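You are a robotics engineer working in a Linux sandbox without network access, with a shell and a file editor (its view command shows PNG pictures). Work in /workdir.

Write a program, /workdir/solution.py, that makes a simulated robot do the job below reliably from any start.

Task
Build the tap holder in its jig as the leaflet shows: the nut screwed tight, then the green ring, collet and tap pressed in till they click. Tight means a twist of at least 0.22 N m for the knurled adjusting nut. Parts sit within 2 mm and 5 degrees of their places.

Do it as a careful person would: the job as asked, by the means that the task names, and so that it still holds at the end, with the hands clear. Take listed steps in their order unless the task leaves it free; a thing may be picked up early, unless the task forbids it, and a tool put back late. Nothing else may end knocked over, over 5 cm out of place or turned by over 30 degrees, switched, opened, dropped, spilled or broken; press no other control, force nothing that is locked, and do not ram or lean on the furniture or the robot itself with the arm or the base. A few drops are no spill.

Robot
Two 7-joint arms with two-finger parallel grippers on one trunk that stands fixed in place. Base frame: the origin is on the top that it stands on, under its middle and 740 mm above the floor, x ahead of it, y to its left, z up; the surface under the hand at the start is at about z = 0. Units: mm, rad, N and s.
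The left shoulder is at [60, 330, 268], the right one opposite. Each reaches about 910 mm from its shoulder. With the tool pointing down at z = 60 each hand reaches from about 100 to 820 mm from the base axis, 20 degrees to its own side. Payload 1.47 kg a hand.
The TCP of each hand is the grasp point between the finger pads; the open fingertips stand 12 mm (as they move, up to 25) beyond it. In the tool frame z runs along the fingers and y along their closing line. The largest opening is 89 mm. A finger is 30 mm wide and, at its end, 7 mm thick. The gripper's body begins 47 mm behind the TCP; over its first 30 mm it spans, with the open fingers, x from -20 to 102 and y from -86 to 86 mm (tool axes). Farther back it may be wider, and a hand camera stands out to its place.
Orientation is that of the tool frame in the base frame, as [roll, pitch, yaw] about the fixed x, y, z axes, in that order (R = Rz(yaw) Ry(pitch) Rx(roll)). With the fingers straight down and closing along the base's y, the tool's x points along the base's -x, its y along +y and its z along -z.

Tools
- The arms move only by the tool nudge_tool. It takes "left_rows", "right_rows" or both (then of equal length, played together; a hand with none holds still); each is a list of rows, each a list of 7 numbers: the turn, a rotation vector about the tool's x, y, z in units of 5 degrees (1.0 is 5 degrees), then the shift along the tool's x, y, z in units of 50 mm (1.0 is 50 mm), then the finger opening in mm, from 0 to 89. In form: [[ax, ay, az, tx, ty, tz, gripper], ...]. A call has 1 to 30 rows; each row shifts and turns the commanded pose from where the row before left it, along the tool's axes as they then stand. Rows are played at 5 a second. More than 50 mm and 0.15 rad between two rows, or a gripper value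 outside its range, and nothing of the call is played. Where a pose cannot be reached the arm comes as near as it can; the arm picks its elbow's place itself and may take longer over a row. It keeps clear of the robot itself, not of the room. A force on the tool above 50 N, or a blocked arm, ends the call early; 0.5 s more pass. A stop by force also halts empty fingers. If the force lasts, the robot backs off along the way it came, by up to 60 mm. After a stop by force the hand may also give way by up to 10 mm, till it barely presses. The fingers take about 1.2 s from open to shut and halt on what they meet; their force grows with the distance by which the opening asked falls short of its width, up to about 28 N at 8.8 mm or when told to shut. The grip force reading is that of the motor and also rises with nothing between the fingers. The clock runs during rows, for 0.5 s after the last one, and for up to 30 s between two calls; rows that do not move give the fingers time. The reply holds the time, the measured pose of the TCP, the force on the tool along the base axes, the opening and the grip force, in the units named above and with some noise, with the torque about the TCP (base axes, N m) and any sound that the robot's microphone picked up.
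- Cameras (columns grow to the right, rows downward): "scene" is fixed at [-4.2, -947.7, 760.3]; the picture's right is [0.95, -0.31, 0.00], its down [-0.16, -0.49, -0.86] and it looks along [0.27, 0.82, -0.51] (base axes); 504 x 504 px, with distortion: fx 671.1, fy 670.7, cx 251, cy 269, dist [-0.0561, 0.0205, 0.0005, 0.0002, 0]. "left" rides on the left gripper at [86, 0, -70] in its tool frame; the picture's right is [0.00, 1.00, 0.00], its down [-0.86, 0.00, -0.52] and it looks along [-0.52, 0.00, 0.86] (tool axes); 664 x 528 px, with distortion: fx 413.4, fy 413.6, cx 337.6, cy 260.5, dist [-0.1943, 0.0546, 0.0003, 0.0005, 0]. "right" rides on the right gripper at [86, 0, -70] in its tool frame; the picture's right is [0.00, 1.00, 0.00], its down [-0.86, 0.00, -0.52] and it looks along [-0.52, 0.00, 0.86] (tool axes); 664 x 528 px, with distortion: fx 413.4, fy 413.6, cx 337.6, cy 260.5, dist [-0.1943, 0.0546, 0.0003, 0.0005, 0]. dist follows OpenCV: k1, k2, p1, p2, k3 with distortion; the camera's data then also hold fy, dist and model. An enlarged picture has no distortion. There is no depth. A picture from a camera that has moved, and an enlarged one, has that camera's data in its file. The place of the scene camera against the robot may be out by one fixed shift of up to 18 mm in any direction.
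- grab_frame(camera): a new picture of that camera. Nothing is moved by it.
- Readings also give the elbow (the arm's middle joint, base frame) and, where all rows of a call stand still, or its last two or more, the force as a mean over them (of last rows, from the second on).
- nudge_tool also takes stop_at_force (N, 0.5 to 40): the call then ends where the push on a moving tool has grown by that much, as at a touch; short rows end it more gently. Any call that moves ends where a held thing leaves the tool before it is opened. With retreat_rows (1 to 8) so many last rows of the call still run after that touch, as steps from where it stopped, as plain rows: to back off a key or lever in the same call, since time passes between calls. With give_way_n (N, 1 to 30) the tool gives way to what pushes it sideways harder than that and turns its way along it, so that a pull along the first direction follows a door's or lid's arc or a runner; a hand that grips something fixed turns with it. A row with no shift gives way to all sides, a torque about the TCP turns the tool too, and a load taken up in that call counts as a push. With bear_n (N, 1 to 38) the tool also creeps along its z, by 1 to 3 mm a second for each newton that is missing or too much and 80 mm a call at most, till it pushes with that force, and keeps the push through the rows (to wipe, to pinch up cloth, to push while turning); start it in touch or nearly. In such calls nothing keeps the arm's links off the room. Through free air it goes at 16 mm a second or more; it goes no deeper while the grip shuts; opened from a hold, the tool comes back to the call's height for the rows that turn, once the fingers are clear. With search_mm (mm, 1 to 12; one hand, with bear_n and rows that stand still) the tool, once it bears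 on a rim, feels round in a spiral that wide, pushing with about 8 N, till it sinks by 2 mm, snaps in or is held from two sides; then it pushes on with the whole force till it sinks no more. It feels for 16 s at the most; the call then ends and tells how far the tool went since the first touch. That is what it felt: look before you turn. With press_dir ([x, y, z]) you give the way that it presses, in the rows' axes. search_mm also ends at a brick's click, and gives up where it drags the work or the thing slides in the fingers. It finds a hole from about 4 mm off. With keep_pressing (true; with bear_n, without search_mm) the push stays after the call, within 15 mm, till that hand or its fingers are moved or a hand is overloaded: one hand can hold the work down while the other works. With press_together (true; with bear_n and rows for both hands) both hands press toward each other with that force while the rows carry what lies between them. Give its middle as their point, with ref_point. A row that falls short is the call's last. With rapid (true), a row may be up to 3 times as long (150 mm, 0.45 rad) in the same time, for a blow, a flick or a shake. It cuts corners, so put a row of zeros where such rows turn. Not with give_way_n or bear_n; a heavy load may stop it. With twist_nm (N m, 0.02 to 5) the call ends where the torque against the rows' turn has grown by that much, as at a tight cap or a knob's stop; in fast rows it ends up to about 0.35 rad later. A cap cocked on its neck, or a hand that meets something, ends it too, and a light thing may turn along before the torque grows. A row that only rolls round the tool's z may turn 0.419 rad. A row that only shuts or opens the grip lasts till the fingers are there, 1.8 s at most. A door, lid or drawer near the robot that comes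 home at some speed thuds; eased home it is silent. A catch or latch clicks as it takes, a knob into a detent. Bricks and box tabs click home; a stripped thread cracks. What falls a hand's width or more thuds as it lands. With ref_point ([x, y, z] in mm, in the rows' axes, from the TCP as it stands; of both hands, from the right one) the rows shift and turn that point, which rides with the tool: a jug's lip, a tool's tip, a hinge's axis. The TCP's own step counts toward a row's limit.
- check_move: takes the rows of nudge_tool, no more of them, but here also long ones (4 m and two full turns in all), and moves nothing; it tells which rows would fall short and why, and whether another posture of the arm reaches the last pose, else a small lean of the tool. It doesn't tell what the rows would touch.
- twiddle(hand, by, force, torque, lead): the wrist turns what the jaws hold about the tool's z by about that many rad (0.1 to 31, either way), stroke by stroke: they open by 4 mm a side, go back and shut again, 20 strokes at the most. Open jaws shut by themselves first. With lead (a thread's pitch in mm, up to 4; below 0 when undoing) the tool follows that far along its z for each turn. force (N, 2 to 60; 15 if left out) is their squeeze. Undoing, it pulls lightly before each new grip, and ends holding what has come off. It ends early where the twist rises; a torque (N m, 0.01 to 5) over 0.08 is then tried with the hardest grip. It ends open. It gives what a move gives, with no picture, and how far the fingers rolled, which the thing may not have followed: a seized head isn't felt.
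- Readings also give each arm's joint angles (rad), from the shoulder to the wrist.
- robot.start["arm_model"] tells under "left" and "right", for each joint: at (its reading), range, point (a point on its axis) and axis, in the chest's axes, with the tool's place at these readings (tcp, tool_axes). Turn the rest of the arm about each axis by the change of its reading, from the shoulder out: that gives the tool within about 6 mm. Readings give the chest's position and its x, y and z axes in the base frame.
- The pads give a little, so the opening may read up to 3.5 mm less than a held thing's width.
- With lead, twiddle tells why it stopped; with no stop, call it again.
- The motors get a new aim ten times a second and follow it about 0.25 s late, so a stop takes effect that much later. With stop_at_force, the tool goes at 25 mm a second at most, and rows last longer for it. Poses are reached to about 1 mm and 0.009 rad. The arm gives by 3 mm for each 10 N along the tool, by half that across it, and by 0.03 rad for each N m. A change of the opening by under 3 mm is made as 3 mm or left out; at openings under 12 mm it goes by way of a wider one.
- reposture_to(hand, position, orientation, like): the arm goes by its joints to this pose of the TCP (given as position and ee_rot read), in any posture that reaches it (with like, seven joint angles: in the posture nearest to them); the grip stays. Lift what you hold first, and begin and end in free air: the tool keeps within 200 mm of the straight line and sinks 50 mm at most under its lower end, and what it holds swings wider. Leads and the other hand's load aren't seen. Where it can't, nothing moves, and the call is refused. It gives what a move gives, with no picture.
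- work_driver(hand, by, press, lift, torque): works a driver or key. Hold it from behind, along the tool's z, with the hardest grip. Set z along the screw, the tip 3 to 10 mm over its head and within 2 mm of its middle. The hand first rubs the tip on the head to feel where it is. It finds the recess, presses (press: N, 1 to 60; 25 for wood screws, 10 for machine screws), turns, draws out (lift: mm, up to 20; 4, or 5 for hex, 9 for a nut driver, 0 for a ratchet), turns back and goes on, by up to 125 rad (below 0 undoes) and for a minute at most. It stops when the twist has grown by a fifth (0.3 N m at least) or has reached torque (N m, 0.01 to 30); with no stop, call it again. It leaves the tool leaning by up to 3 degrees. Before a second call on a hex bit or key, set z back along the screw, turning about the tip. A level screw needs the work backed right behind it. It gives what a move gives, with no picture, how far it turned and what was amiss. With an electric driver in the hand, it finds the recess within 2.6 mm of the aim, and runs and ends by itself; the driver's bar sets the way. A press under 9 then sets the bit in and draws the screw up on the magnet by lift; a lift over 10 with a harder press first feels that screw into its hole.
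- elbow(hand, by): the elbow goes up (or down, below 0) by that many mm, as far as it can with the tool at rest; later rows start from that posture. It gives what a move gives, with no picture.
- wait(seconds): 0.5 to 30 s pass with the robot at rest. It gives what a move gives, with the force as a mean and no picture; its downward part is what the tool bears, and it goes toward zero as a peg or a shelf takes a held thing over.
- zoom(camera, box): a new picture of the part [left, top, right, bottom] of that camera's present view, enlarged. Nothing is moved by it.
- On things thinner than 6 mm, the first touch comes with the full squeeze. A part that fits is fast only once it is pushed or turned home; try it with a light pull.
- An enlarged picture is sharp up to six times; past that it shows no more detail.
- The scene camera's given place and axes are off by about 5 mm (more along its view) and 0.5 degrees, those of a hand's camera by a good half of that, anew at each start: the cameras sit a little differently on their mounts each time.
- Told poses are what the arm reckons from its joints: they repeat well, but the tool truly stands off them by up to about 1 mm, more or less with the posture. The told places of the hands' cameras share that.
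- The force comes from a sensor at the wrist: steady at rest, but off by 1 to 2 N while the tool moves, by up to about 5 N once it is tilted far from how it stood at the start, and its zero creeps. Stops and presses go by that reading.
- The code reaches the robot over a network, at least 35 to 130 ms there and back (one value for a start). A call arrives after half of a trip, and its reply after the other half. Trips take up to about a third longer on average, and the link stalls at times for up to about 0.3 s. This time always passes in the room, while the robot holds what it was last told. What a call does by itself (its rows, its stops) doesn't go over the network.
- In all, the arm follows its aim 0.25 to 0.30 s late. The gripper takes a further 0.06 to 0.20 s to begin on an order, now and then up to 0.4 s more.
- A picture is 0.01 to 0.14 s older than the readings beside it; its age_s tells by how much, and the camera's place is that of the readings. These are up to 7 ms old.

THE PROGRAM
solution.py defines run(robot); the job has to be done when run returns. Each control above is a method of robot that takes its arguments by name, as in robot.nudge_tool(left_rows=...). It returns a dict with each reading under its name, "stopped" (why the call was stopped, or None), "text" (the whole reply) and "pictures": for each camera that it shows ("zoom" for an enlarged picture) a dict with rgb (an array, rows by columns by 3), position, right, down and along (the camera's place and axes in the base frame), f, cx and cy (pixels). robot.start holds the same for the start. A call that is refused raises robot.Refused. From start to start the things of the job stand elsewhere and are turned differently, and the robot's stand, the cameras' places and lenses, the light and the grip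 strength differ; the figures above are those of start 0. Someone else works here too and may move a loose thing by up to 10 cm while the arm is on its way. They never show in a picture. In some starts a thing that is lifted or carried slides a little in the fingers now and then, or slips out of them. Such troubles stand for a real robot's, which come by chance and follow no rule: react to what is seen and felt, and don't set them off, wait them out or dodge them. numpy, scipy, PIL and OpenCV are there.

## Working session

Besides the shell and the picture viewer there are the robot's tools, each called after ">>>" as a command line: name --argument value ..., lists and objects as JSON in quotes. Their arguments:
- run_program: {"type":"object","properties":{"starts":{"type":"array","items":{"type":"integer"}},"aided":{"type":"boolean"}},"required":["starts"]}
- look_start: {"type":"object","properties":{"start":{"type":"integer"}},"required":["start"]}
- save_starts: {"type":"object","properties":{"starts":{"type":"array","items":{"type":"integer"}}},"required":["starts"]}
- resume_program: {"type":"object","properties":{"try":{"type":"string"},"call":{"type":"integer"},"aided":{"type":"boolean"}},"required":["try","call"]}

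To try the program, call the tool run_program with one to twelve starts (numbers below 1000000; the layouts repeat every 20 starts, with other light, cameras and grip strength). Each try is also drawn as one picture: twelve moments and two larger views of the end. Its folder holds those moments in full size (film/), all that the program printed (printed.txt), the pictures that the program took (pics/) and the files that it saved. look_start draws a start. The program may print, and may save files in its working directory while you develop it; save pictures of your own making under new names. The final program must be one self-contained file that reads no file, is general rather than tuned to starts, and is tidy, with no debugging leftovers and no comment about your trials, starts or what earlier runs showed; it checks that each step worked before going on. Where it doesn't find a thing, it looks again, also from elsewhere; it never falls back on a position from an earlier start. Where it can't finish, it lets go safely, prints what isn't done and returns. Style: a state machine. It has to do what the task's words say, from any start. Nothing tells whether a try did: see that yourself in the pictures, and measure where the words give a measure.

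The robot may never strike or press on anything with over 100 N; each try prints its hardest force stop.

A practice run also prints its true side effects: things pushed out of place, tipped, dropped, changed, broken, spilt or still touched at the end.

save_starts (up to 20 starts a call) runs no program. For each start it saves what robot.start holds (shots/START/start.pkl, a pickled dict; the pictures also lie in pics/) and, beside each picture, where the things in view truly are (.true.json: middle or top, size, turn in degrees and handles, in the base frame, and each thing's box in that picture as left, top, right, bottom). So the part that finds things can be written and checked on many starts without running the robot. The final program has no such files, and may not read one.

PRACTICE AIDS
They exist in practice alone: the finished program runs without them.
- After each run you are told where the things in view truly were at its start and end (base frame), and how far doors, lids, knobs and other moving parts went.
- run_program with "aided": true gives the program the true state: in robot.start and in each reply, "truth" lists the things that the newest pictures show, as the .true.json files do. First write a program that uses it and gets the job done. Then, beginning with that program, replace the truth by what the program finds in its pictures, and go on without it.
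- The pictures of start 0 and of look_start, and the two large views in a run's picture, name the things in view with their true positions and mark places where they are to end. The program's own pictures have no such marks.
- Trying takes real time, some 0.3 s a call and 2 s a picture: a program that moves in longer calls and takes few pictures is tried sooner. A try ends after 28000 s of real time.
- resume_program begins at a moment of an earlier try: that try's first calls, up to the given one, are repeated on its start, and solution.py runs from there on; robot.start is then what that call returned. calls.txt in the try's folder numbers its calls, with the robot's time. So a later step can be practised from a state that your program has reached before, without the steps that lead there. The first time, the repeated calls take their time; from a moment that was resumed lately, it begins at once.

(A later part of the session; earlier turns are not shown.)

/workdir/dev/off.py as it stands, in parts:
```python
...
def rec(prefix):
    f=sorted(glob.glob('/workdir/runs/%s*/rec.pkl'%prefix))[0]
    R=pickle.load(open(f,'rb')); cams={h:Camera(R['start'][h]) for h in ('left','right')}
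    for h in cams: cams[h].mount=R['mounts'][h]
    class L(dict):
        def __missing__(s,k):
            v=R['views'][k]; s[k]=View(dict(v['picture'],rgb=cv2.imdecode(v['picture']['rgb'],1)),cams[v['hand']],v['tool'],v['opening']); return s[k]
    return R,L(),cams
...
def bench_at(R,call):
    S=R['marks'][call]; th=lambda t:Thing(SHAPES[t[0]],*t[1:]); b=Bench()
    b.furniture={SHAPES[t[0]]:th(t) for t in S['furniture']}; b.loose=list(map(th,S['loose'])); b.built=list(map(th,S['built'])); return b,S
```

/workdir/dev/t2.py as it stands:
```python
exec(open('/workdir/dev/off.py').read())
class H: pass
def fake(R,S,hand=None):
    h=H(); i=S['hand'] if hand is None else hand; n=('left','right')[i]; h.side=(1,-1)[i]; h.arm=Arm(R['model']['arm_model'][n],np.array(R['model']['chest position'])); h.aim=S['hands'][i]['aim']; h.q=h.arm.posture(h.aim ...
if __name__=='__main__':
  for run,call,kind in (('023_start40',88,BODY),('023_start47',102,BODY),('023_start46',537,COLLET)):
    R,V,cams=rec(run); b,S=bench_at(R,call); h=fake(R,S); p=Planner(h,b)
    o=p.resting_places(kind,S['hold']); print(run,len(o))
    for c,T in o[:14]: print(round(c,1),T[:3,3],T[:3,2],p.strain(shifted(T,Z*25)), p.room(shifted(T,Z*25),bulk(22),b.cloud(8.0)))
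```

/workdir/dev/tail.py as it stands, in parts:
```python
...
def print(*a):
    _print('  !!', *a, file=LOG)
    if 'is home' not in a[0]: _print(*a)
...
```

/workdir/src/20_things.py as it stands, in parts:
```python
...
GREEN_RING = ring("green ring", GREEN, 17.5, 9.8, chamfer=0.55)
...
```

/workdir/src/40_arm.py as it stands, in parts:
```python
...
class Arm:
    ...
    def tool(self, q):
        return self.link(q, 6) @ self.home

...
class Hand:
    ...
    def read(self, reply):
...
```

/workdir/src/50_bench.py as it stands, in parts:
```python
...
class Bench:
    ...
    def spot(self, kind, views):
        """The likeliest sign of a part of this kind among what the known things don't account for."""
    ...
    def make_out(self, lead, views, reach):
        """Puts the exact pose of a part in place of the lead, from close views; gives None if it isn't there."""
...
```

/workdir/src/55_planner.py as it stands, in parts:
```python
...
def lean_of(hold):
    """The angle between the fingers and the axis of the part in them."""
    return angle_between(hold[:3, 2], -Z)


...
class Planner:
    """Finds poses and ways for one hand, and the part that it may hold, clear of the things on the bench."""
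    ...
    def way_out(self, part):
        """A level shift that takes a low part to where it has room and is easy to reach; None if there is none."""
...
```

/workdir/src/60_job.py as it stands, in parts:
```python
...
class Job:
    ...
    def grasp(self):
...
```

```bash
cd /workdir && cat dev/sm.sh dev/x_drop.py; N=70 dev/sm.sh 056_start319 'FIND' | cut -c1-170
```

```text
#!/bin/bash
# sm.sh run 'from' : states, fits and messages only
f=$(ls -d /workdir/runs/$1* | head -1)/log.txt
sed -n "/$2/,\$p" $f | grep -v "^    #\|^    look\|^      fit\|^        \|find_furn\|take_stock\|OFF" | sed -e 's/\[ */[/g' -e 's/  */ /g' -e 's/ real .*//' -e 's/ clock [0-9]*//' | cut -c1-${W:-140} | head -${N:-60}
_ins, _lu0 = Job.insert, Job.line_up
_plan = {}
def _drop(job):
    h = job.hand; log('    DROP', job.kind.name, h.pose[:3, 3])
    job.robot.nudge_tool(**{h.name + '_rows': [[0, 0, 0, 0, 0, 0, h.width + 10]] * 4})
    h.move(h.aim)
def _i(self):
    if not _plan:
        _plan['rng'] = rng = np.random.default_rng(int(self.robot.start['pictures']['left']['rgb'].sum()))
        w = np.array([2.5, 2.5, 1.5, 1.5, 1.5, .7, .7, 1, .7, 1, .7, 2.])
        for k in rng.choice(np.arange(1, 13), 4, replace=False, p=w / w.sum()): _plan[int(k)] = int(rng.choice(3, p=[.4, .45, .15]))
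        log('PLAN', _plan)
    mode = _plan.get(len(self.steps))
    if mode in (0, 1):
        del _plan[len(self.steps)]
        if mode == 1:
            m, rim = self.mouth(); h = self.hand; s = _plan['rng'].uniform(.15, .85); z = rim + 35 + h.pose[2, 3] - self.held_height()
            goal = raised(shifted(h.aim, (m.pose - h.aim)[:3, 3] * (s, s, 0)), z)
            self.planner.glide(goal)
        _drop(self)
    return _ins(self)
def _l(self):
    if _plan.get(len(self.steps)) == 2:
        del _plan[len(self.steps)]; _drop(self)
    return _lu0(self)
Job.insert, Job.line_up = _i, _l
== FIND green ring call 593 tries 3
 make_out green ring [412.6 3.3 5.2] ax[0. 0. 1.] (0.79 0.98) t1.6
== GRASP green ring call 603 tries 3
 grasp [412.6 3.3 26.1] r[0. 0. 50.] lean 0 hold [0. 0. 25.8] open 51 w 35 cost 2.2 t0.9
== INSERT green ring call 615 tries 3
 carry True t0.1
 hold [0.04 -0.25 27.07] [0.01 0. -1. ] was [0.07 0. 26.49] [0. 0. -1.] [0.77 0.77 0.36 0.26 0.15 0.78 0.76 0.36 0.36 0.36]
 mouth size26 [300.5 49.8 63. ] ax[0. -0. 1.] (0.77 0.89) [0.77 0.57 0.77 0.4 0.49]
== PRESS green ring call 623 tries 3
== FIND green ring call 663 tries 4
 make_out green ring [300.2 49.3 110.8] ax[-0. 0. 1.] (0.83 0.98) t2.6
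== GRASP green ring call 669 tries 4
 grasp [300.2 49.3 127.7] r[0. 0. 100.] lean 0 hold [0. 0. 21.8] open 51 w 35 cost 0.7 t1.4
== INSERT green ring call 681 tries 4
 carry True t0.1
 hold [-1.42 0.07 24.84] [0. -0. -1.] was [-1.15 0. 24.6 ] [0. 0. -1.] [0.79 0.79 0.33 0.29 0.28 0.8 0.8 0.78 0.27 0.37]
 mouth size26 [299.8 50. 63. ] ax[-0. 0. 1.] (0.80 0.97) [0.8 0.52 0.8 0.44 0.36]
== PRESS green ring call 689 tries 4
== FIND green ring call 733 tries 5
 make_out green ring [300.9 49.6 110.4] ax[0. -0. 1.] (0.81 0.99) t2.3
== GRASP green ring call 739 tries 5
 grasp [300.9 49.6 127.3] r[0. 0. 150.] lean 0 hold [0. 0. 21.8] open 51 w 35 cost 0.7 t1.3
== INSERT green ring call 751 tries 5
 carry True t0.1
 hold [-1.46 0.08 25.19] [0.01 -0. -1. ] was [-1.35 0. 24.61] [0. 0. -1.] [0.75 0.75 0.33 0.28 0.13 0.75 0.75 0.23 0.39]
 mouth size26 [300.2 49.4 63. ] ax[-0. 0. 1.] (0.81 0.97) [0.8 0.55 0.81 0.48 0.38]
== PRESS green ring call 759 tries 5
 !! press: stopped in row 1 (left hand): the held thing left the tool; the commanded pose is now the measured one
== RECOVER green ring call 786 tries 6
== FIND green ring call 788 tries 7
== SURVEY green ring call 788 tries 8
== TAKE_STOCK green ring call 803 tries 8
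 spot green ring green ring [300.2 49.5 107.9] ax[0.03 -0.03 1. ] (0.84 0.95) t8.5
== FIND green ring call 803 tries 9
 make_out green ring [300.7 49.2 110.8] ax[-0. -0. 1.] (0.82 0.96) t2.6
== GRASP green ring call 808 tries 9
 grasp [300.7 49.2 127.7] r[0. 0. 120.] lean 0 hold [0. 0. 21.8] open 51 w 35 cost 0.8 t1.4
== INSERT green ring call 820 tries 9
 carry True t0.1
 hold [-1.92 -0.11 24.71] [0.01 -0. -1. ] was [-1.5 0. 24.78] [0. 0. -1.] [0.72 0.72 0.33 0.25 0.15 0.75 0.74 0.33 0.26 0.4 ]
 mouth size26 [299.9 50.3 63. ] ax[-0. -0. 1.] (0.83 1.00) [0.82 0.58 0.82 0.48 0.83]
== PRESS green ring call 828 tries 9
== FIND green ring call 875 tries 10
 make_out green ring [300.7 49.6 110.7] ax[-0. -0. 1.] (0.84 0.96) t1.3
== GRASP green ring call 881 tries 10
 grasp [300.7 49.6 127.6] r[0. 0. 130.] lean 0 hold [0. 0. 21.8] open 51 w 35 cost 0.8 t0.9
== INSERT green ring call 893 tries 10
 carry True t0.1
 hold [-1.52 0.15 24.99] [0.01 0. -1. ] was [-1.17 0. 24.9 ] [0. 0. -1.] [0.7 0.7 0.28 0.26 0.13 0.71 0.71 0.26 0.37]
 mouth size26 [300.1 49.9 63. ] ax[-0. 0. 1.] (0.82 0.97) [0.82 0.57 0.82 0.42 0.35]
== PRESS green ring call 901 tries 10
== FIND green ring call 944 tries 11
 make_out green ring [299.9 48.5 110.2] ax[0.01 0.02 1. ] (0.74 0.96) t2.9
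== GRASP green ring call 950 tries 11
 grasp [299.9 48.5 127.1] r[0. 0. -100.] lean 0 hold [0. 0. 21.8] open 51 w 35 cost 0.8 t1.7
== INSERT green ring call 962 tries 11
 carry True t0.1
 hold [0.9 0.03 25.15] [0.01 -0. -1. ] was [0.92 0. 24.5 ] [0. 0. -1.] [0.82 0.82 0.36 0.27 0.18 0.82 0.82 0.33 0.83 0.4 ]
 mouth size26 [300.3 49.5 63. ] ax[0. 0. 1.] (0.80 0.97) [0.8 0.51 0.8 0.4 0.8 ]
== PRESS green ring call 970 tries 11
== FIND green ring call 1008 tries 12
 make_out green ring [300.2 50. 110.7] ax[0. -0. 1.] (0.86 0.98) t2.6
== GRASP green ring call 1014 tries 12
 grasp [300.2 50. 127.6] r[0. 0. 110.] lean 0 hold [0. 0. 21.8] open 51 w 35 cost 0.7 t1.2
== INSERT green ring call 1026 tries 12
 carry True t0.1
 hold [-1.4 -0.01 24.81] [0.01 -0. -1. ] was [-1.01 0. 24.12] [0. 0. -1.] [0.76 0.76 0.32 0.28 0.2 0.78 0.78 0.24 0.36 0.36]
 mouth size26 [300.1 50.4 63. ] ax[-0. 0. 1.] (0.80 0.97) [0.8 0.56 0.8 0.43 0.8 ]
== PRESS green ring call 1034 tries 12
== FIND green ring call 1080 tries 13
```

```bash
cd /workdir && cat src/55_planner.py
```

```text
# ---------------------------------------------------------------- planning

YAWS = deg(np.arange(0, 360, 30))
LEANS = 12, 18, 25, 33, 39, 45, 55, 65, 77, 90, 103, 115, 130, 145      # between fingers and part, in degrees
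STEEPEST = deg(62)      # of the fingers from upright
TRAVEL_HEIGHTS = 200, 270, 340, 420

# How far from the table's middle a hand may go toward its back and its far corners, where signs stand.
OUTWARD, BOUNDS = unit([X, X + Y, X - Y]), np.array([370, 720, 720])


def aimed(target, distance, yaw, pitch):
    """The tool's pose at which its camera looks at the target from that far."""
    R = pointing_down(yaw, pitch)
    return frame(R, target - R @ apply(LENS, Z * distance))


def least(tool, blocks, direction=Z):
    """How far in each direction the hindmost corner lies of blocks that ride on the tool."""
    along = (direction @ tool[:3, :3])[..., None, :]
    return direction @ tool[:3, 3] + np.minimum(blocks[0] * along, blocks[1] * along).sum(-1).min(-1)


def lean_of(hold):
    """The angle between the fingers and the axis of the part in them."""
    return angle_between(hold[:3, 2], -Z)


def can_insert(kind, grip, hold):
    return grip is kind.grips[0] and lean_of(hold) < deg(63 if kind is TAP else 32 if kind.is_ring else 21)


def can_stand(kind, grip, hold):
    """Whether the part stands by itself, and the hand keeps clear of the table when it stands it there."""
    clearance = least(np.linalg.inv(hold), bulk(grip.width + 14, grip.width))
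    return kind is not TAP and lean_of(hold) < STEEPEST and clearance > 3


def resting_pose(kind, grip, hold):
    """How to put the held part down at the origin: standing if the hand can do that, else lying, or as nearly so
    as keeps the palm off the table."""
    if can_stand(kind, grip, hold):
        return np.eye(4)
    lying = max(lean_of(hold) - STEEPEST, 0) if kind.is_ring else deg(76 if kind is BODY else 90)
    palm = [corners[-len(PALM):] for corners in bulk(grip.width)]
    for lean in np.linspace(lying, lean_of(hold), 12):
        R = turn(Y, lean) @ turn(Z, np.pi - heading(-hold[2]))
        pose = frame(R, -np.r_[R[:2] @ kind.shape.middle, (kind.shape.cloud(4.0) @ R[2]).min()])
        if least(pose @ np.linalg.inv(hold), palm) > 0:
            break
    return pose


@cache
def holds(kind, grip):
    """The ways to hold a part by a grip: their costs, and the part's poses in the tool frame."""
    line, found = np.outer(np.linspace(grip.low, grip.high, 15), Z) - grip.middle, []
    for lean in deg([sign * a for a in LEANS for sign in (1, -1)] + [0]):
        R = turn(Y, lean) @ DOWN
        for aside, depth in grid((0, 5, -5, 10, -10), np.arange(-12, 21, 2.0 if kind in (BODY, COLLET) else 1.0)):
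            contact = line @ R.T + (aside, 0, -depth)
            inset = np.min([15 - abs(contact[:, 0]), -contact[:, 2], contact[:, 2] + 38], 0)
            cover = min(ramp(inset, 0, 3 if kind.is_ring else 6).mean() * max((grip.high - grip.low) / 22, 1), 1)
            if cover < (0.06 if kind is TAP else 0.15):
                continue
            hold = frame(R, (aside, 0, tip_depth(grip.width) - depth) - R @ grip.middle)
            if can_insert(kind, grip, hold):
                cost = abs(lean) * 4 + 0.3 * max(-least(np.linalg.inv(hold), bulk(grip.width)) - 1, 0)
            else:
                cost = (7 if can_stand(kind, grip, hold) else 14) + 3 * kind.grips.index(grip)
            found.append((cost + 8 * (1 - cover) + 0.04 * abs(aside) + 0.01 * depth, hold))
    return [np.array(column) for column in zip(*found)]


@dataclass
class Grasp:
    cost: float
    tool: np.ndarray
    grip: Grip
    hold: np.ndarray
    opening: float
    room: float


class Planner:
    """Finds poses and ways for one hand, and the part that it may hold, clear of the things on the bench."""

    def __init__(self, hand, bench, load=None):
        self.hand, self.bench, self.blocks = hand, bench, bulk(hand.opening)
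        self.handy_spot = TABLE + Y * hand.side * 240
        if load is not None:
            (low, high), cells = bulk(round(hand.width)), (load // 16) @ (1, 0, 100)
            pieces = [load[cells == cell] for cell in np.unique(cells)]
            self.blocks = np.vstack([low, *(p.min(0) for p in pieces)]), np.vstack([high, *(p.max(0) for p in pieces)])

    def room(self, tool, blocks, cloud, table=True):
        """How far the blocks, which ride on the tool, stay from the cloud, the table and the bounds."""
        low, high = blocks
        points = (cloud - tool[:3, 3]) @ tool[:3, :3]
        points = points[((points > low.min(0) - 25) & (points < high.max(0) + 25)).all(1)]
        gaps = np.maximum(low[:, None] - points, points - high[:, None]).max(2)
        within = BOUNDS + OUTWARD @ self.bench.middle + least(tool, blocks, -OUTWARD)
        return min(gaps.min(initial=25), least(tool, blocks) if table else 25, within.min())

    def forearm_is_clear(self, q):
        leaflet = self.bench.furniture.get(LEAFLET)
        points = self.hand.arm.forearm(q)
        return leaflet is None or np.linalg.norm(leaflet.cloud(30.0)[:, None] - points, axis=-1).min() > 70

    def strain(self, tool):
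        """How awkward the pose is for the arm."""
        q, strain = self.hand.arm.posture(tool)
        if q is None or not self.forearm_is_clear(q):
            return np.inf
        bumps = sum(np.linalg.norm((tool[:3, 3] - bump)[:2]) < 80 for bump in self.bench.bumps)
        return strain + 0.15 * abs(q - self.hand.q).max() + 20 * bumps

    def cramp(self, tool, blocks):
        """The cost of coming so near to the robot's fixed parts that the arm might refuse."""
        return 0.04 * max(14 - self.room(tool, blocks, TRUNK.cloud(9.0), table=False), 0) ** 2

    def travel(self, goal):
        """Takes the hand up, over by its joints, and down to a pose; tells whether there was a way."""
        hand, arm, cloud = self.hand, self.hand.arm, self.bench.cloud(12.0)

        def is_clear(first, last):
            return all(self.room(arm.tool(q), self.blocks, cloud) > 12 and self.forearm_is_clear(q)
                       for q in np.linspace(first, last, 24)[1:-1])

        at_goal = arm.posture(goal)[0]
        for height in TRAVEL_HEIGHTS if LEAFLET in self.bench.furniture else TRAVEL_HEIGHTS[-1:]:
            start, end = raised(hand.aim, height), raised(goal, height)
            first, last = arm.posture(start, hand.q)[0], arm.posture(end, at_goal)[0]
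            reachable = all(len(arm.postures(T)) for T in (end, *between(end, goal, 50, 1)))
            if reachable and is_clear(hand.q if first is None else first, last):
                if not hand.is_at(start, 3):
                    hand.move(start, must_reach=False)
                if is_clear(hand.q, last) and hand.reposture(end, last):
                    if hand.is_at(goal, 1.5) or hand.can_move(goal) and hand.move(goal, must_reach=False):
                        return True
                    break
        return False

    def glide(self, goal):
        """Takes the hand to a pose in straight lines, as low as is safe; tells whether there was such a way."""
        hand, cloud = self.hand, self.bench.cloud(8.0)
        for height in hand.aim[2, 3] + np.array([0, 40, 80, 130, 190]):
            way = raised(hand.aim, height), raised(goal, height), goal
            if all(self.room(T, self.blocks, cloud) > 14 for T in between(*way[:2], 20, 0.2)):
                return hand.can_move(*way) and hand.move(*way, step=30.0, must_reach=False)
        return False

    def travel_to_any(self, options):
        """Takes the empty hand to one of the poses, each given after a cost, that it reaches with ease; if there is
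        no direct way, by a stop high over its own side."""
        cloud, blocks = self.bench.cloud(12.0), bulk(WIDE_OPEN, 0.0)
        rated = [(cost + self.strain(T), T) for cost, T in options if self.room(T, blocks, cloud) > 14]
        goals = [T for cost, T in sorted(rated, key=lambda r: r[0])[:5] if cost < np.inf]
        stop = frame(pointing_down(np.pi), self.handy_spot + Z * TRAVEL_HEIGHTS[-1])
        return any(map(self.travel, goals)) or bool(goals) and self.travel(stop) and any(map(self.travel, goals))

    def go_to_see(self, thing, distance, earlier, best_pitch=0):
        """Takes the camera to a slanting view of the thing, from another side than the earlier views."""
        options, probes = [], some(20, thing.cloud(8.0))[0]
        screens = self.bench.near(thing.centre, 150, thing)
        for yaw, pitch in grid(YAWS, best_pitch + deg([0, -12, 12])):
            T = aimed(thing.centre, distance, yaw, pitch)
            eye = apply(T, LENS[:3, 3])
            apart = min([angle_between(eye - thing.centre, view.eye - thing.centre) for view in earlier] + [1])
            hidden = sum(screen.hides(probes, eye).mean() for screen in screens)
            options.append((8 * max(0.62 - apart, 0) + 4 * hidden + 2 * abs(pitch - best_pitch), T))
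        return self.travel_to_any(options)

    def carry(self, options):
        """Takes the held part to one of the poses of the tool, each given after a cost."""
        hand, cloud = self.hand, self.bench.cloud(8.0)
        rated = [(cost + self.strain(T) + self.cramp(T, self.blocks) + 0.3 * angle_from(hand.aim, T), T)
                 for cost, T in options if self.room(T, self.blocks, cloud) > 6]
        return any(angle_between(hand.aim[:3, 2], T[:3, 2]) < deg(35) and self.glide(T) or self.travel(T)
                   for cost, T in sorted(rated, key=lambda r: r[0])[:8] if cost < np.inf)

    def grasp(self, part, failed):
        """The best way to take hold of a part as it lies, by choice unlike the tool's poses that have failed."""
        kind, axis, best = KIND_OF[part.shape], part.axis, None
        axis = -axis if kind.is_ring and axis[2] < 0 else axis
        axis = Z if axis[2] > np.cos(deg(7)) else axis
        R = turn(Z, heading(axis)) @ turn(Y, angle_between(axis, Z))
        pose = frame(R, part.centre - axis * part.shape.middle[2])
        pose = shifted(pose, Z * max(-Thing(part.shape, pose).cloud(4.0)[:, 2].min(), 0))
        fine, coarse = self.bench.cloud(4.0, part), self.bench.cloud(12.0, part)
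        cloud = np.vstack([fine[np.linalg.norm(fine - part.centre, axis=1) < 55 + part.shape.size / 2],
                           coarse[np.linalg.norm(coarse - part.centre, axis=1) < 350]])
        for grip in kind.grips:
            best = self.better_grasp(best, kind, grip, pose, cloud, failed)
        return best

    def better_grasp(self, best, kind, grip, pose, cloud, failed):
        """The best grasp by this grip of a part in the pose, if that beats the best one so far."""
        own, strains = kind.shape.cloud(4.0), {}
        cloud = np.vstack([cloud, apply(pose, own[np.hypot(*own.T[:2]) > grip.width / 2 + 1])])
        costs, poses = holds(kind, grip)
        tools = pose @ frame(turn(Z, deg(np.arange(0, 360, 10))), np.zeros((36, 3)))[:, None] @ np.linalg.inv(poses)
        tilts, rolls = np.arccos(np.clip(-tools[..., 2, 2], -1, 1)), abs(tools[..., 2, 1])
        costs = np.where(tilts < STEEPEST, costs + tilts ** 2 + 4 * rolls, np.inf)
        for tool in failed:
            costs += 5 * (np.einsum("...ij,ij->...", tools[..., :3, :3], tool[:3, :3]) > 1 + 2 * np.cos(deg(20)))
        for i, j in zip(*np.unravel_index(np.argsort(costs, None), costs.shape)):
            tool, to_beat = tools[i, j], best.cost - 0.05 if best else np.inf
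            if costs[i, j] >= to_beat:
                break
            if least(tool, bulk(grip.width + 7, grip.width)) < 2.4:
                continue
            attitude = i, round(poses[j][0, 2], 3), poses[j][2, 2] > 0
            if attitude not in strains:
                strains[attitude] = 0.6 * self.strain(tool)
            for spare, extra in (5, 6), (7, 1.5), (16, 0):
                cost, (low, high) = costs[i, j] + strains[attitude] + extra, bulk(grip.width + spare, grip.width)
                if cost < to_beat:
                    room = self.room(tool, (low, high), cloud)
                    if room < 1.2:
                        break
                    cost += 8 * max(2.3 - room, 0) + 0.4 * max(7 - self.room(tool, (low, high - 5 * Z), cloud), 0)
                    cost += self.cramp(tool, (low, high))
                    if cost < to_beat:
                        best, to_beat = Grasp(cost, tool, grip, poses[j], grip.width + spare, room), cost
        return best

    def way_out(self, part):
        """A level shift that takes a low part to where it has room and is easy to reach; None if there is none."""
        own, cloud = part.cloud(8.0), self.bench.cloud(4.0, part)
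        walls, towers = (KDTree(cloud[cloud[:, 2] > height, :2]) for height in (own[:, 2].min() + 2, 80))
        ways = np.array([length * level(angle) for length, angle in grid((45, 90), deg(np.arange(0, 360, 10)))])
        room = np.array([[walls.query((own + way * share)[:, :2])[0].min() for share in (0.15, 0.3, 0.6, 1)]
                         for way in ways])
        merit = (np.log(room.clip(0, 25) + 1).sum(1) + 0.5 * unit(ways) @ unit(self.handy_spot - part.centre)
                 + 0.15 * towers.query((part.centre + ways)[:, :2])[0].clip(0, 90)
                 - 0.04 * np.linalg.norm(ways, axis=1) - 5 * (room[:, 1:] < 3).sum(1))
        best = merit.argmax()
        return ways[best] if own[:, 2].min() < 12 and own[:, 2].max() < 55 and room[best, -1] > 4 else None

    def drag_starts(self, part, way):
        """Poses of the tool, each after a cost, with the shut fingertips on the part and room to draw it that way."""
        top, cloud = np.r_[part.centre[:2], part.cloud(4.0)[:, 2].max()], self.bench.cloud(6.0, part)
        for yaw, roll in grid(YAWS, deg([0, 20, -20, 35, -35])):
            R = pointing_down(yaw) @ turn(X, roll)
            tool = frame(R, top + Z * 7 * abs(R[2, 1]) - R[:, 2] * tip_depth(0))
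            room = min(self.room(shifted(tool, way * share), bulk(0.0), cloud) for share in (0, 0.3, 0.6, 1))
            if room > 1:
                yield 6 * abs(roll) - 0.2 * room, tool

    def resting_places(self, kind, grip, hold):
        """Poses of the tool, each after a cost, that put the held part on a free spot from which it is
        nearer to going in; a part that lies is then to be taken from its top."""
        hand, rest, cloud = self.hand, resting_pose(kind, grip, hold), self.bench.cloud(12.0)
        spots = grid(span(230, 480, 25), hand.side * span(-40, 460, 25), [0])
        free = KDTree(self.bench.cloud(8.0) * (1, 1, 0)).query(spots)[0] - kind.shape.size / 2
        costs = np.linalg.norm(spots - self.handy_spot, axis=1) / 200 - np.minimum(free, 90) / 30
        for _ in range(4):
            spot, cost = spots[costs.argmin()], costs.min()
            costs[np.linalg.norm(spots - spot, axis=1) < 70] = np.inf
            for yaw in YAWS:
                tool = flat(*spot, yaw) @ rest @ np.linalg.inv(hold)
                if kind.is_ring or can_stand(kind, grip, hold):
                    yield cost + 15 * (self.room(tool, bulk(grip.width + 14), cloud, table=False) < 8), tool
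                else:
                    regrasp = frame(turn(Z, yaw) @ pointing_down(0, -deg(50)), spot + Z * 40)
                    roomy = self.room(regrasp, bulk(kind.width + 16), cloud) > 5
                    yield cost + (min(self.strain(regrasp), 15) if roomy else 15), tool
```

```bash
cd /workdir && cat > /tmp/t.py <<'EOF'
exec(open('/workdir/dev/t2.py').read().split("if __name__")[0])
R,V,cams=rec('055_start319'); 
b,S=bench_at(R,593)
b.loose=[t for t in b.loose if t.shape is not GREEN_RING.shape]
t=b.spot(GREEN_RING,[V[i] for i in (66,67)]); b.loose.append(t)
m=b.make_out(t,[V[66],V[67]],30); print(m and (m.centre,m.axis,m.outline,m.colour))
for hand in 0,1:
    h=fake(R,S,hand); p=Planner(h,b)
    g=p.grasp(m,[]); print(hand, g and (g.cost,g.tool[:3,3],g.tool[:3,2],np.degrees(lean_of(g.hold)),g.room,g.opening), p.way_out(m))
EOF
(ulimit -v 3000000; timeout 500 python3 /tmp/t.py); cat src/40_arm.py
```

```text
(array([461.97,  52.73,  17.24]), array([-0.79, -0.08,  0.61]), np.float64(0.7606185386932387), np.float32(0.91871953))
0 (np.float64(7.710123094532915), array([443.06,  50.75,  32.  ]), array([ 0.46,  0.05, -0.89]), np.float64(24.99999999999999), np.float64(2.144937897922013), 51.0) [-68.94  57.85   0.  ]
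1 (np.float64(7.761005887520919), array([443.06,  50.75,  32.  ]), array([ 0.46,  0.05, -0.89]), np.float64(24.99999999999999), np.float64(2.144937897922013), 51.0) [-68.94 -57.85   0.  ]


# ---------------------------------------------------------------- arms

DOWN = np.diag([-1.0, 1.0, -1.0])
WIDE_OPEN = 89.0


def pointing_down(yaw, pitch=0.0):
    """Tool axes with the fingers down; a positive pitch tips the hand toward its camera's side."""
    return turn(Z, yaw) @ DOWN @ turn(Y, -pitch)


def tip_depth(opening):
    """How far the fingertips stand beyond the TCP."""
    return np.interp(opening, [0, 12, 22, 35, 44, 55, 70, 89], [24.6, 25.4, 25.5, 24.9, 23.9, 22.3, 19, 12.4])


def fingers(opening, closed=None):
    """Blocks round the fingers in the tool frame, with all they sweep when they shut to `closed`."""
    closed = opening if closed is None else closed
    tip, inner, outer = tip_depth(closed), closed / 2, opening / 2
    root, knuckle = tip_depth(opening) - 40, 51 + 0.4 * opening
    blocks = [((-15.5, 15.5), (inner, outer + 7), (root, tip)),
              ((-9.5, 9.5), (outer, outer + 13), (root - 5, tip - 9)),
              ((-10, 10), (outer + 3, (outer + 13 + knuckle) / 2), (-70, root + 4)),
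              ((-10, 10), (outer + 3, knuckle), (-90, root - 14))]
    return [Box(DARK, x, np.multiply(y, side), z) for x, y, z in blocks for side in (1, -1)]


PALM = [Box(PALE, (-24, 24), (-50, 50), (-90, -47)), Box(PALE, (-38, 38), (-50, 50), (-150, -90)),
        Box(PALE, (-45, 45), (-45, 45), (-290, -150)), Box(DARK, (-58, -30), (-18, 18), (-122, -82)),
        Box(DARK, (70, 112), (-15, 15), (-104, -62)), Box(DARK, (30, 95), (-15, 15), (-130, -90))]


@cache
def bulk(opening, closed=None):
    """The low and high corners of the hand's blocks, with the fingertips cut short and room round the rest."""
    low, high = np.array([(block.low, block.high) for block in fingers(opening, closed) + PALM]).transpose(1, 0, 2)
    high[:2, 2] -= 2
    margin = np.repeat([0, 1, 2, 3, 6], [2, 2, 2, 2, len(PALM)])[:, None]
    return low - margin, high + margin


def angle_about(axis, u, v):
    return np.arctan2(np.cross(u, v) @ axis, (u * v).sum(-1) - (u @ axis) * (v @ axis))


def two_turns(a, b, u, v, sign):
    """Angles s and t with turn(a, s) turn(b, t) u = v, for axes square to each other."""
    along_a, along_b = v @ a, u @ b
    with np.errstate(invalid="ignore"):
        across = sign * np.sqrt((u * u).sum(-1) - along_a ** 2 - along_b ** 2)
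    between = along_a[:, None] * a + along_b[:, None] * b + across[:, None] * np.cross(a, b)
    return angle_about(a, between, v), angle_about(b, u, between)


class Arm:
    """The kinematics of one arm."""

    def __init__(self, model, chest):
        self.at, self.range = np.array(model["at"]), np.array(model["range"])
        self.point, self.axis = np.array(model["point"]) + chest, unit(model["axis"])
        axes = Rotation.from_matrix(np.array(model["tool_axes"]).T).as_matrix()
        self.home = frame(axes, np.array(model["tcp"]) + chest)

    def joint(self, i, angle):
        R = turn(self.axis[i], angle)
        return frame(R, self.point[i] - R @ self.point[i])

    def link(self, q, last):
        T = np.eye(4)
        for i in range(last + 1):
            T = T @ self.joint(i, q[..., i] - self.at[i])
        return T

    def tool(self, q):
        return self.link(q, 6) @ self.home

    def forearm(self, q):
        """Points from the elbow to the wrist."""
        return apply(self.link(q, 3), np.linspace(self.point[3], self.point[4], 8))

    def postures(self, T):
        """Joint angles that give the tool's pose with the wrist bent forward, over the last joint's range."""
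        axis, shoulder, elbow, wrist = self.axis, self.point[1], self.point[3], self.point[4]
        rolls = np.arange(*self.range[6], 0.05) - self.at[6]
        t7, s4, s5, s1 = grid(rolls, (1, -1), (1, -1), (1, -1)).T
        G = T @ np.linalg.inv(self.home) @ self.joint(6, -t7)
        reach = np.linalg.norm(apply(G, wrist) - shoulder, axis=1)
        upper, fore = np.linalg.norm(shoulder - elbow), np.linalg.norm(wrist - elbow)
        cos = (upper ** 2 + fore ** 2 - reach ** 2) / (2 * upper * fore)
        t4 = angle_about(axis[3], wrist - elbow, shoulder - elbow) + s4 * np.arccos(np.clip(cos, -1, 1))
        t5, t6 = two_turns(axis[4], axis[5], apply(np.linalg.inv(G), shoulder) - wrist,
                           apply(self.joint(3, -t4), shoulder) - wrist, s5)
        solved = (abs(cos) < 0.99) & np.isfinite(t5)
        if not solved.any():
            return np.zeros((0, 7))
        G, t4, t5, t6, t7, s1 = (a[solved] for a in (G, t4, t5, t6, t7, s1))
        R = (G @ self.joint(5, -t6) @ self.joint(4, -t5) @ self.joint(3, -t4))[:, :3, :3]
        t1, t2 = np.nan_to_num(two_turns(axis[0], axis[1], np.tile(axis[2], (len(R), 1)), R @ axis[2], s1))
        t3 = angle_about(axis[2], axis[1], turn(axis[1], -t2) @ turn(axis[0], -t1) @ R @ axis[1])
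        middle = self.range.mean(1)
        q = wrap(np.stack([t1, t2, t3, t4, t5, t6, t7], 1) + self.at - middle) + middle
        return q[((q > self.range[:, 0] + 0.05) & (q < self.range[:, 1] - 0.05)).all(1) & (q[:, 5] > 0)]

    def posture(self, T, like=None):
        """The easiest joint angles for a pose, with the elbow up, and how strained they are."""
        q = self.postures(T)
        if not len(q):
            return None, np.inf
        room = np.minimum(q - self.range[:, 0], self.range[:, 1] - q)
        strain = (q ** 2 @ (0.15, 0, 0.6, 0, 0.3, 0, 0.03) + (np.maximum(0.35 - room, 0) ** 2).sum(1) * 12
                  + np.maximum(480 - apply(self.link(q, 3), self.point[3])[:, 2], 0) / 120
                  + np.maximum(0.35 - q[:, 5], 0) * 3 + np.maximum(0.2 - room[:, 3], 0) * 25)
        best = (strain + (0 if like is None else 3 * ((q - like) ** 2).sum(1))).argmin()
        return q[best], strain[best]


class Trouble(Exception):
    """A move went wrong, or the held part has left the fingers."""


class Hand:
    """One arm with its gripper and camera."""

    def __init__(self, robot, name):
        self.robot, self.name, self.side = robot, name, 1 if name == "left" else -1
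        self.arm = Arm(robot.start["arm_model"][name], np.array(robot.start["chest position"]))
        self.camera = Camera(robot.start["pictures"][name])
        self.sounds = ""
        self.read(robot.start)
        self.aim, self.opening, self.held_width = self.pose, WIDE_OPEN, None

    def read(self, reply):
        def own(key):
            return np.array(reply[f"{self.name}_{key}"], float)

        self.pose = frame(Rotation.from_euler("xyz", own("ee_rot")).as_matrix(), own("position"))
        self.q, self.width, self.force = own("joint angles"), float(own("grip_width")), own("wrist_force")
        self.stopped = reply.get("stopped") or ""
        self.sounds += str(reply.get("heard") or "")

    def call(self, control, aim=None, **arguments):
        """Runs a control of the robot that is to end at `aim`."""
        self.read(getattr(self.robot, control)(**arguments))
        arrived = aim is not None and not self.stopped and self.is_at(aim, 2.5)
        self.aim = aim if arrived else self.pose
        if self.held_width is not None and self.width < self.held_width - 4:
            self.held_width = None
            raise Trouble("the part left the fingers")

    def is_at(self, T, within):
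        return np.linalg.norm((T - self.pose)[:3, 3]) < within and angle_from(self.pose, T) < within / 80

    @property
    def is_pushed(self):
        return np.linalg.norm(self.force) > 15

    @property
    def freer_way(self):
        """The sense round the upright, 1 or -1, in which the wrist has more of its range left."""
        return -1 if self.q[6] * self.arm.link(self.q, 6)[2, :3] @ self.arm.axis[6] > 0 else 1

    def rows(self, poses):
        return [[*(rotation_between(a, b) / deg(5)).tolist(), *((b - a)[:3, 3] @ a[:3, :3] / 50).tolist(), self.opening]
                for a, b in zip([self.aim, *poses], poses)]

    def way(self, goals, step, sweep):
        return [pose for a, b in zip([self.aim, *goals], goals) for pose in between(a, b, step, sweep)]

    def play(self, poses, aim, **guard):
        self.call("nudge_tool", aim, **{f"{self.name}_rows": self.rows(poses)}, **guard)

    def move(self, *goals, step=40.0, sweep=0.14, must_reach=True, **guard):
        """Goes through the poses in straight lines; tells whether it got there without the guard stopping it."""
        poses = self.way(goals, step, sweep)
        for first in range(0, len(poses), 30):
            leg = poses[first:first + 30]
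            self.play(leg, leg[-1], **guard)
            if self.stopped and not guard:
                raise Trouble(self.stopped)
            if self.stopped or not self.is_at(leg[-1], 12):
                if must_reach and not self.stopped:
                    raise Trouble("the arm fell short")
                return False
        return True

    def can_move(self, *goals):
        rows = self.rows(self.way(goals, 400.0, 1.0))
        return "fall short" not in self.robot.check_move(**{f"{self.name}_rows": rows})["text"]

    def shift(self, by, **how):
        return self.move(shifted(self.aim, by), **how)

    def advance(self, direction, distance, force=4.0, step=1.5):
        """Feels its way ahead till something stands firm; gives the distance that was left."""
        end = self.pose[:3, 3] + direction * distance
        for _ in range(8):
            arrived = self.shift(direction * distance, step=step, stop_at_force=force)
            distance, before = (end - self.pose[:3, 3]) @ direction, distance
            if arrived or distance < 0.3 or distance > before - 0.6:
                break
        return distance

    def push_to_click(self, limit):
        """From a light touch, pushes down harder and harder till there is a click or the force is at the limit,
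        then eases off. The arm yields sideways under load, so each step also steers it back."""
        start, rest, pushed = self.pose, self.force, np.zeros(3)
        while "snap" not in self.sounds and (self.force - rest)[2] < limit and pushed[2] > -40:
            by = ((start - self.pose)[:3, 3] + 0.2 * (self.force - rest)) * (1, 1, 0) - 2.5 * Z
            self.play([shifted(self.aim, np.clip(by, -2.5, 2.5))], None)
            if self.stopped:
                return
            pushed += np.clip(by, -2.5, 2.5)
        self.play(self.way([shifted(self.aim, -pushed)], 5.0, 1.0), None)

    def grip(self, opening):
        self.opening, self.held_width = float(min(opening, WIDE_OPEN)), None
        self.move(self.aim)

    def reposture(self, T, q, may_split=True):
        """Goes to a pose by the joints, in two halves if need be; tells whether the arm found a way."""
        try:
            self.call("reposture_to", T, hand=self.name, position=T[:3, 3].tolist(), like=q.tolist(),
                      orientation=Rotation.from_matrix(T[:3, :3]).as_euler("xyz").tolist())
        except self.robot.Refused:
            half = (self.q + q) / 2
            return may_split and self.reposture(self.arm.tool(half), half, False) and self.reposture(T, q, False)
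        if self.stopped or self.is_pushed:
            raise Trouble(self.stopped or "the hand has met something")
        return True

    def unwind(self):
        """Frees an arm that has wound itself up against the trunk."""
        self.move(about(self.aim[:3, 3], turn(Z, 0.5 * self.freer_way)) @ self.aim, must_reach=False)
        self.call("elbow", hand=self.name, by=80)

    def look(self, target=None, radius=None):
        """A picture of all that lies within the radius of the target, or of the whole view."""
        box = self.camera.box(self.pose, target, radius)
        picture = self.robot.zoom(camera=self.name, box=box)["pictures"]["zoom"]
        return View(picture, self.camera, self.pose, self.width)
```

```bash
cd /workdir && cat src/10_geometry.py; cat dev/build.py
```

```text
# ---------------------------------------------------------------- geometry

X, Y, Z = np.eye(3)
deg = np.radians


def unit(v):
    v = np.asarray(v, float)
    return v / np.maximum(np.linalg.norm(v, axis=-1, keepdims=True), 1e-12)


def turn(axis, angle):
    return Rotation.from_rotvec(np.multiply.outer(angle, axis)).as_matrix()


def frame(R=np.eye(3), p=(0, 0, 0)):
    T = np.zeros(np.shape(p)[:-1] + (4, 4))
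    T[..., :3, :3], T[..., :3, 3], T[..., 3, 3] = R, p, 1
    return T


def flat(x, y, z=0.0, yaw=0.0):
    """The pose of a thing that stands level."""
    return frame(turn(Z, yaw), (x, y, z))


def shifted(T, by):
    return frame(T[:3, :3], T[:3, 3] + by)


def raised(T, height):
    return shifted(T, Z * max(height - T[2, 3], 0))


def about(origin, R):
    """A rotation round a point."""
    return frame(R, origin - R @ origin)


def apply(T, p):
    return np.einsum("...ij,...j->...i", T[..., :3, :3], p) + T[..., :3, 3]


def wrap(angle, period=2 * np.pi):
    return (angle + period / 2) % period - period / 2


def heading(v):
    return np.arctan2(v[1], v[0])


def level(angle):
    return np.array([np.cos(angle), np.sin(angle), 0.0])


def angle_between(u, v):
    return np.arccos(np.clip(unit(u) @ unit(v), -1, 1))


def swing(u, v):
    """The shortest rotation that takes direction u to direction v."""
    return turn(unit(np.cross(u, v)), angle_between(u, v))


def rotation_between(A, B):
    """The rotation vector, in A's axes, that takes pose A's axes to pose B's."""
    return Rotation.from_matrix(A[:3, :3].T @ B[:3, :3]).as_rotvec()


def angle_from(A, B):
    return np.linalg.norm(rotation_between(A, B))


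def between(A, B, step, sweep):
    """Poses on the straight way from A to B, at most `step` and `sweep` apart; B is the last."""
    spin, shift = rotation_between(A, B), B[:3, 3] - A[:3, 3]
    count = int(np.ceil(max(np.linalg.norm(shift) / step, np.linalg.norm(spin) / sweep, 0.5)))
    shares = np.arange(1, count + 1) / count
    return list(frame(A[:3, :3] @ turn(spin, shares), A[:3, 3] + np.outer(shares, shift)))


def grid(*axes):
    return np.stack([g.ravel() for g in np.meshgrid(*axes, indexing="ij")], -1)


def span(low, high, step):
    return np.linspace(low, high, int(np.ceil((high - low) / step)) + 1)


def segment(a, b, step):
    """Points along a straight edge, and their tangents."""
    count = max(int(np.linalg.norm(b - a) / step), 1)
    return a + np.outer((np.arange(count) + 0.5) / count, b - a), np.tile(unit(b - a), (count, 1))


def some(count, *arrays):
    """At most `count` rows of the arrays, spread evenly."""
    keep = np.random.default_rng(0).permutation(len(arrays[0]))[:count]
    return [a[keep] for a in arrays]


class Turned:
    """A solid of revolution round an upright axis; its profile of (r, z) rises on the outside."""

    def __init__(self, colour, profile, at=(0, 0)):
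        self.colour, self.profile, self.at = colour, np.array(profile, float), np.array([*at, 0.0])
        self.low = self.profile[:, 1].min() - 1
        corners = (self.profile - (0, self.low)) * 10
        table = np.zeros((int(corners[:, 1].max()) + 10, int(corners[:, 0].max()) + 10), np.uint8)
        cv2.fillPoly(table, [corners.round().astype(np.int32)], 1)
        self.table = cv2.erode(table, np.ones((3, 3), np.uint8)).astype(bool)

    def contains(self, p):
        r = np.hypot(p[..., 0] - self.at[0], p[..., 1] - self.at[1])
        rows, columns = self.table.shape
        row = np.clip((p[..., 2] - self.low) * 10 + 0.5, 0, rows - 1).astype(int)
        return self.table[row, np.minimum(r * 10 + 0.5, columns - 1).astype(int)]

    def circle(self, r, z, step):
        a = span(0, 2 * np.pi, step / max(r, 0.1))[1:]
        return self.at + np.c_[r * np.cos(a), r * np.sin(a), z + 0 * a], np.c_[-np.sin(a), np.cos(a), 0 * a]

    def edges(self, eye, step):
        """The rims, and the sides as they show from the eye."""
        away, bearing = np.hypot(*(eye - self.at)[:2]), heading(eye - self.at)
        for (r, z), (r2, z2) in zip(self.profile, np.roll(self.profile, -1, 0)):
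            if r > 0:
                yield self.circle(r, z, step)
            if r == r2 and 0 < r < away and z2 > z + 2:
                for side in (1, -1):
                    foot = self.at + r * level(bearing + side * np.arccos(r / away))
                    yield segment(foot + z * Z, foot + z2 * Z, step)

    def surface(self, step, rims=True):
        for a, b in zip(self.profile, np.roll(self.profile, -1, 0)):
            for r, z in np.vstack([segment(a, b, step)[0]] + [a] * rims):
                yield self.circle(r, z, step)[0]


class Box:
    """A block along the axes of `at`; `blunt` mm of its upright corners are rounded off."""

    def __init__(self, colour, x, y, z, blunt=0.0, at=np.eye(4)):
        self.low, self.high = np.sort([x, y, z]).T.astype(float)
        self.colour, self.blunt, self.at = colour, blunt, at

    def outside(self, p):
        p = (p - self.at[:3, 3]) @ self.at[:3, :3]
        return np.maximum(self.low - p, p - self.high)

    def contains(self, p):
        return self.outside(p).max(-1) < -0.15

    def corners(self):
        return apply(self.at, grid(*zip(self.low, self.high)))

    def edges(self, eye, step):
        corners = self.corners()
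        for i in range(8):
            for bit in (4, 2) if self.blunt else (4, 2, 1):
                if not i & bit:
                    a, b = corners[i], corners[i | bit]
                    yield segment(a + unit(b - a) * self.blunt, b - unit(b - a) * self.blunt, step)

    def surface(self, step, rims=True):
        p = grid(*(span(a, b, step) for a, b in zip(self.low, self.high)))
        faces = ((p == self.low) | (p == self.high)).sum(1)
        yield apply(self.at, p[faces >= 1 if rims else faces == 1])


class Shape:
    """A rigid thing made of solids; its true edges stray from theirs by about `rough`."""

    def __init__(self, *solids, rough=0.16):
        self.solids, self.rough = solids, rough
        low, high = self.cloud(10.0).min(0), self.cloud(10.0).max(0)
        self.height, self.size, self.middle = high[2], max(high - low), Z * high[2] / 2
        self.stoutness = min(2 * (high - low)[0] / high[2], 1)
        self.round = all(isinstance(s, Turned) and not s.at.any() for s in solids)

    @cache
    def cloud(self, step):
        return np.vstack([p for solid in self.solids for p in solid.surface(step)])

    @cache
    def core(self):
        """Points spread through the inside."""
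        cloud = self.cloud(10.0)
        points = np.random.default_rng(0).uniform(cloud.min(0), cloud.max(0), (600, 3))
        return points[self.contains(points)]

    def contains(self, points):
        return np.any([solid.contains(points) for solid in self.solids], 0)

    def hides(self, points, eye):
        """Whether the shape stands between each point and the eye."""
        steps = np.cumsum(np.linspace(0.3, max(self.size / 40, 2), 70))
        return self.contains(points[:, None] + unit(eye - points)[:, None] * steps[:, None]).any(1)

    def edges(self, eye, count):
        """Points and tangents of the edges that show from the eye."""
        step = self.size * 6 / count
        edges = (edge for solid in self.solids for edge in solid.edges(eye, step))
        points, tangents = map(np.vstack, zip(*edges))
        seen = ~self.hides(points, eye)
        return some(count, points[seen], tangents[seen])

    def patches(self, eye, count):
        """Points of the faces that show from the eye, and their colours."""
        faces = [(p, s.colour) for s in self.solids for p in s.surface(self.size / 20, rims=False)]
        points, colours = some(count * 8, np.vstack([p for p, _ in faces]),
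                               np.concatenate([np.full(len(p), colour) for p, colour in faces]))
        seen = ~self.hides(points, eye)
        return points[seen][:count], colours[seen][:count]

    @cache
    def marks(self, bearing, slope, distance):
        """A few edges and patches, as they show from an eye that stands so from the middle."""
        eye = self.middle + distance * (np.cos(slope) * level(bearing) + np.sin(slope) * Z)
        return *self.edges(eye, 56), *self.patches(eye, 16)


def rod(colour, radius, low, high, at=(0, 0)):
    return Turned(colour, [(0, low), (radius, low), (radius, high), (0, high)], at)


def tube(colour, outer, inner, low, high, at=(0, 0)):
    return Turned(colour, [(inner, low), (outer, low), (outer, high), (inner, high)], at)
"""build.py [final] [stop=expr] [resume=rundir:call]"""
import glob,sys,pickle
src=''.join(open(f).read() for f in sorted(glob.glob('/workdir/src/*.py')))
A=dict(a.split('=',1) if '=' in a else (a,1) for a in sys.argv[1:])
if 'final' not in A:
    opt=''
    if 'stop' in A: opt+='def STOP(job, state): return %s\n'%A['stop']
    if 'resume' in A:
        d,c=A['resume'].split(':'); R=pickle.load(open(glob.glob('/workdir/runs/%s*/rec.pkl'%d)[0],'rb'))
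        st={h:dict(p,rgb=p['rgb']) for h,p in R['start'].items()}
        pickle.dump(dict(start=st,call=int(c),mark=R['marks'][int(c)]),open('/workdir/dev/resume.pkl','wb'))
        import zlib,base64
        opt+='import zlib,base64\nRESUME=zlib.decompress(base64.b64decode(%r))\n'%base64.b64encode(zlib.compress(open('/workdir/dev/resume.pkl','rb').read()))
    if 'extra' in A: opt+=open(A['extra']).read()
    src+=open('/workdir/dev/tail.py').read().replace('#OPTIONS',opt)
open('/workdir/solution.py','w').write(src); compile(src,'s','exec'); print(len(src.split('\n')),'lines')
```

```bash
cd /workdir && rm -rf src_bak8 && cp -r src src_bak8 && python3 dev/build.py final && awk 'length>120' solution.py | wc -l && python3 - <<'EOF'
import ast,re,collections
s=open('/workdir/solution.py').read(); t=ast.parse(s)
words=collections.Counter(re.findall(r'[A-Za-z_]\w*',re.sub(r'""".*?"""|#[^\n]*','',s,flags=re.S)))
for n in ast.walk(t):
    if isinstance(n,(ast.FunctionDef,ast.ClassDef)) and words[n.name]<2 and words[n.name.upper()]<2: print('unused def',n.name)
    if isinstance(n,ast.Name) and isinstance(n.ctx,ast.Store) and words[n.id]<2: print('unused name',n.id)
    if isinstance(n,ast.Attribute) and isinstance(n.ctx,ast.Store) and words[n.attr]<2: print('unused attr',n.attr)
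    if isinstance(n,ast.FunctionDef):
        names=collections.Counter(x.id for x in ast.walk(n) if isinstance(x,ast.Name) and isinstance(x.ctx,ast.Load))
        for a in n.args.args:
            if a.arg!='self' and not names[a.arg]: print('unused arg',n.name,a.arg)
        for x in ast.walk(n):
            if isinstance(x,ast.Name) and isinstance(x.ctx,ast.Store) and not names[x.id] and x.id!='_': print('unused local',n.name,x.id)
EOF
grep -n "open(\|truth\|pickle\|import " solution.py; grep -n "#" solution.py | cut -c1-150
```

```text
1899 lines
0
unused arg edges eye
3:from copy import copy
4:from dataclasses import dataclass
5:from enum import Enum, auto
6:from functools import cache
7:from itertools import islice
9:import cv2
10:import numpy as np
11:from scipy.optimize import least_squares
12:from scipy.spatial import KDTree
13:from scipy.spatial.transform import Rotation
15:# ---------------------------------------------------------------- geometry
245:# ---------------------------------------------------------------- the things of the job
267:    colour: int         # that marks it out
268:    mark: float         # where along its axis it has that colour
269:    grips: tuple        # the first is the one to fit it by; another serves to get it out of a tight spot
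270:    leans: tuple        # the angles from upright, in degrees, at which it may lie about
345:# The robot's fixed parts, with the room that it keeps round its arms' columns.
349:# ---------------------------------------------------------------- seeing
353:# Tints as log(red / green) and log(blue / green), taken from grey.
699:# ---------------------------------------------------------------- arms
942:# ---------------------------------------------------------------- the bench
946:# How far a pose may be out, in three shifts and three turns.
1102:# ---------------------------------------------------------------- planning
1105:LEANS = 12, 18, 25, 33, 39, 45, 55, 65, 77, 90, 103, 115, 130, 145      # between fingers and part, in degrees
1106:STEEPEST = deg(62)      # of the fingers from upright
1109:# How far from the table's middle a hand may go toward its back and its far corners, where signs stand.
1372:# ---------------------------------------------------------------- the job
1395:    top: float      # the height of the part's top once it is home
1396:    then: State     # what follows once it has gone in
1411:HOVER = 55.0            # above the mouth, where the camera sees both it and the held part
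1413:BLOCK_TO_SLOT = deg(54.0)   # from where the body's dogs meet the outside of the jig's blocks
1417:TIGHT = 0.33            # N m
1464:    # ---- looking
1561:    # ---- handling
1684:    # ---- building
```

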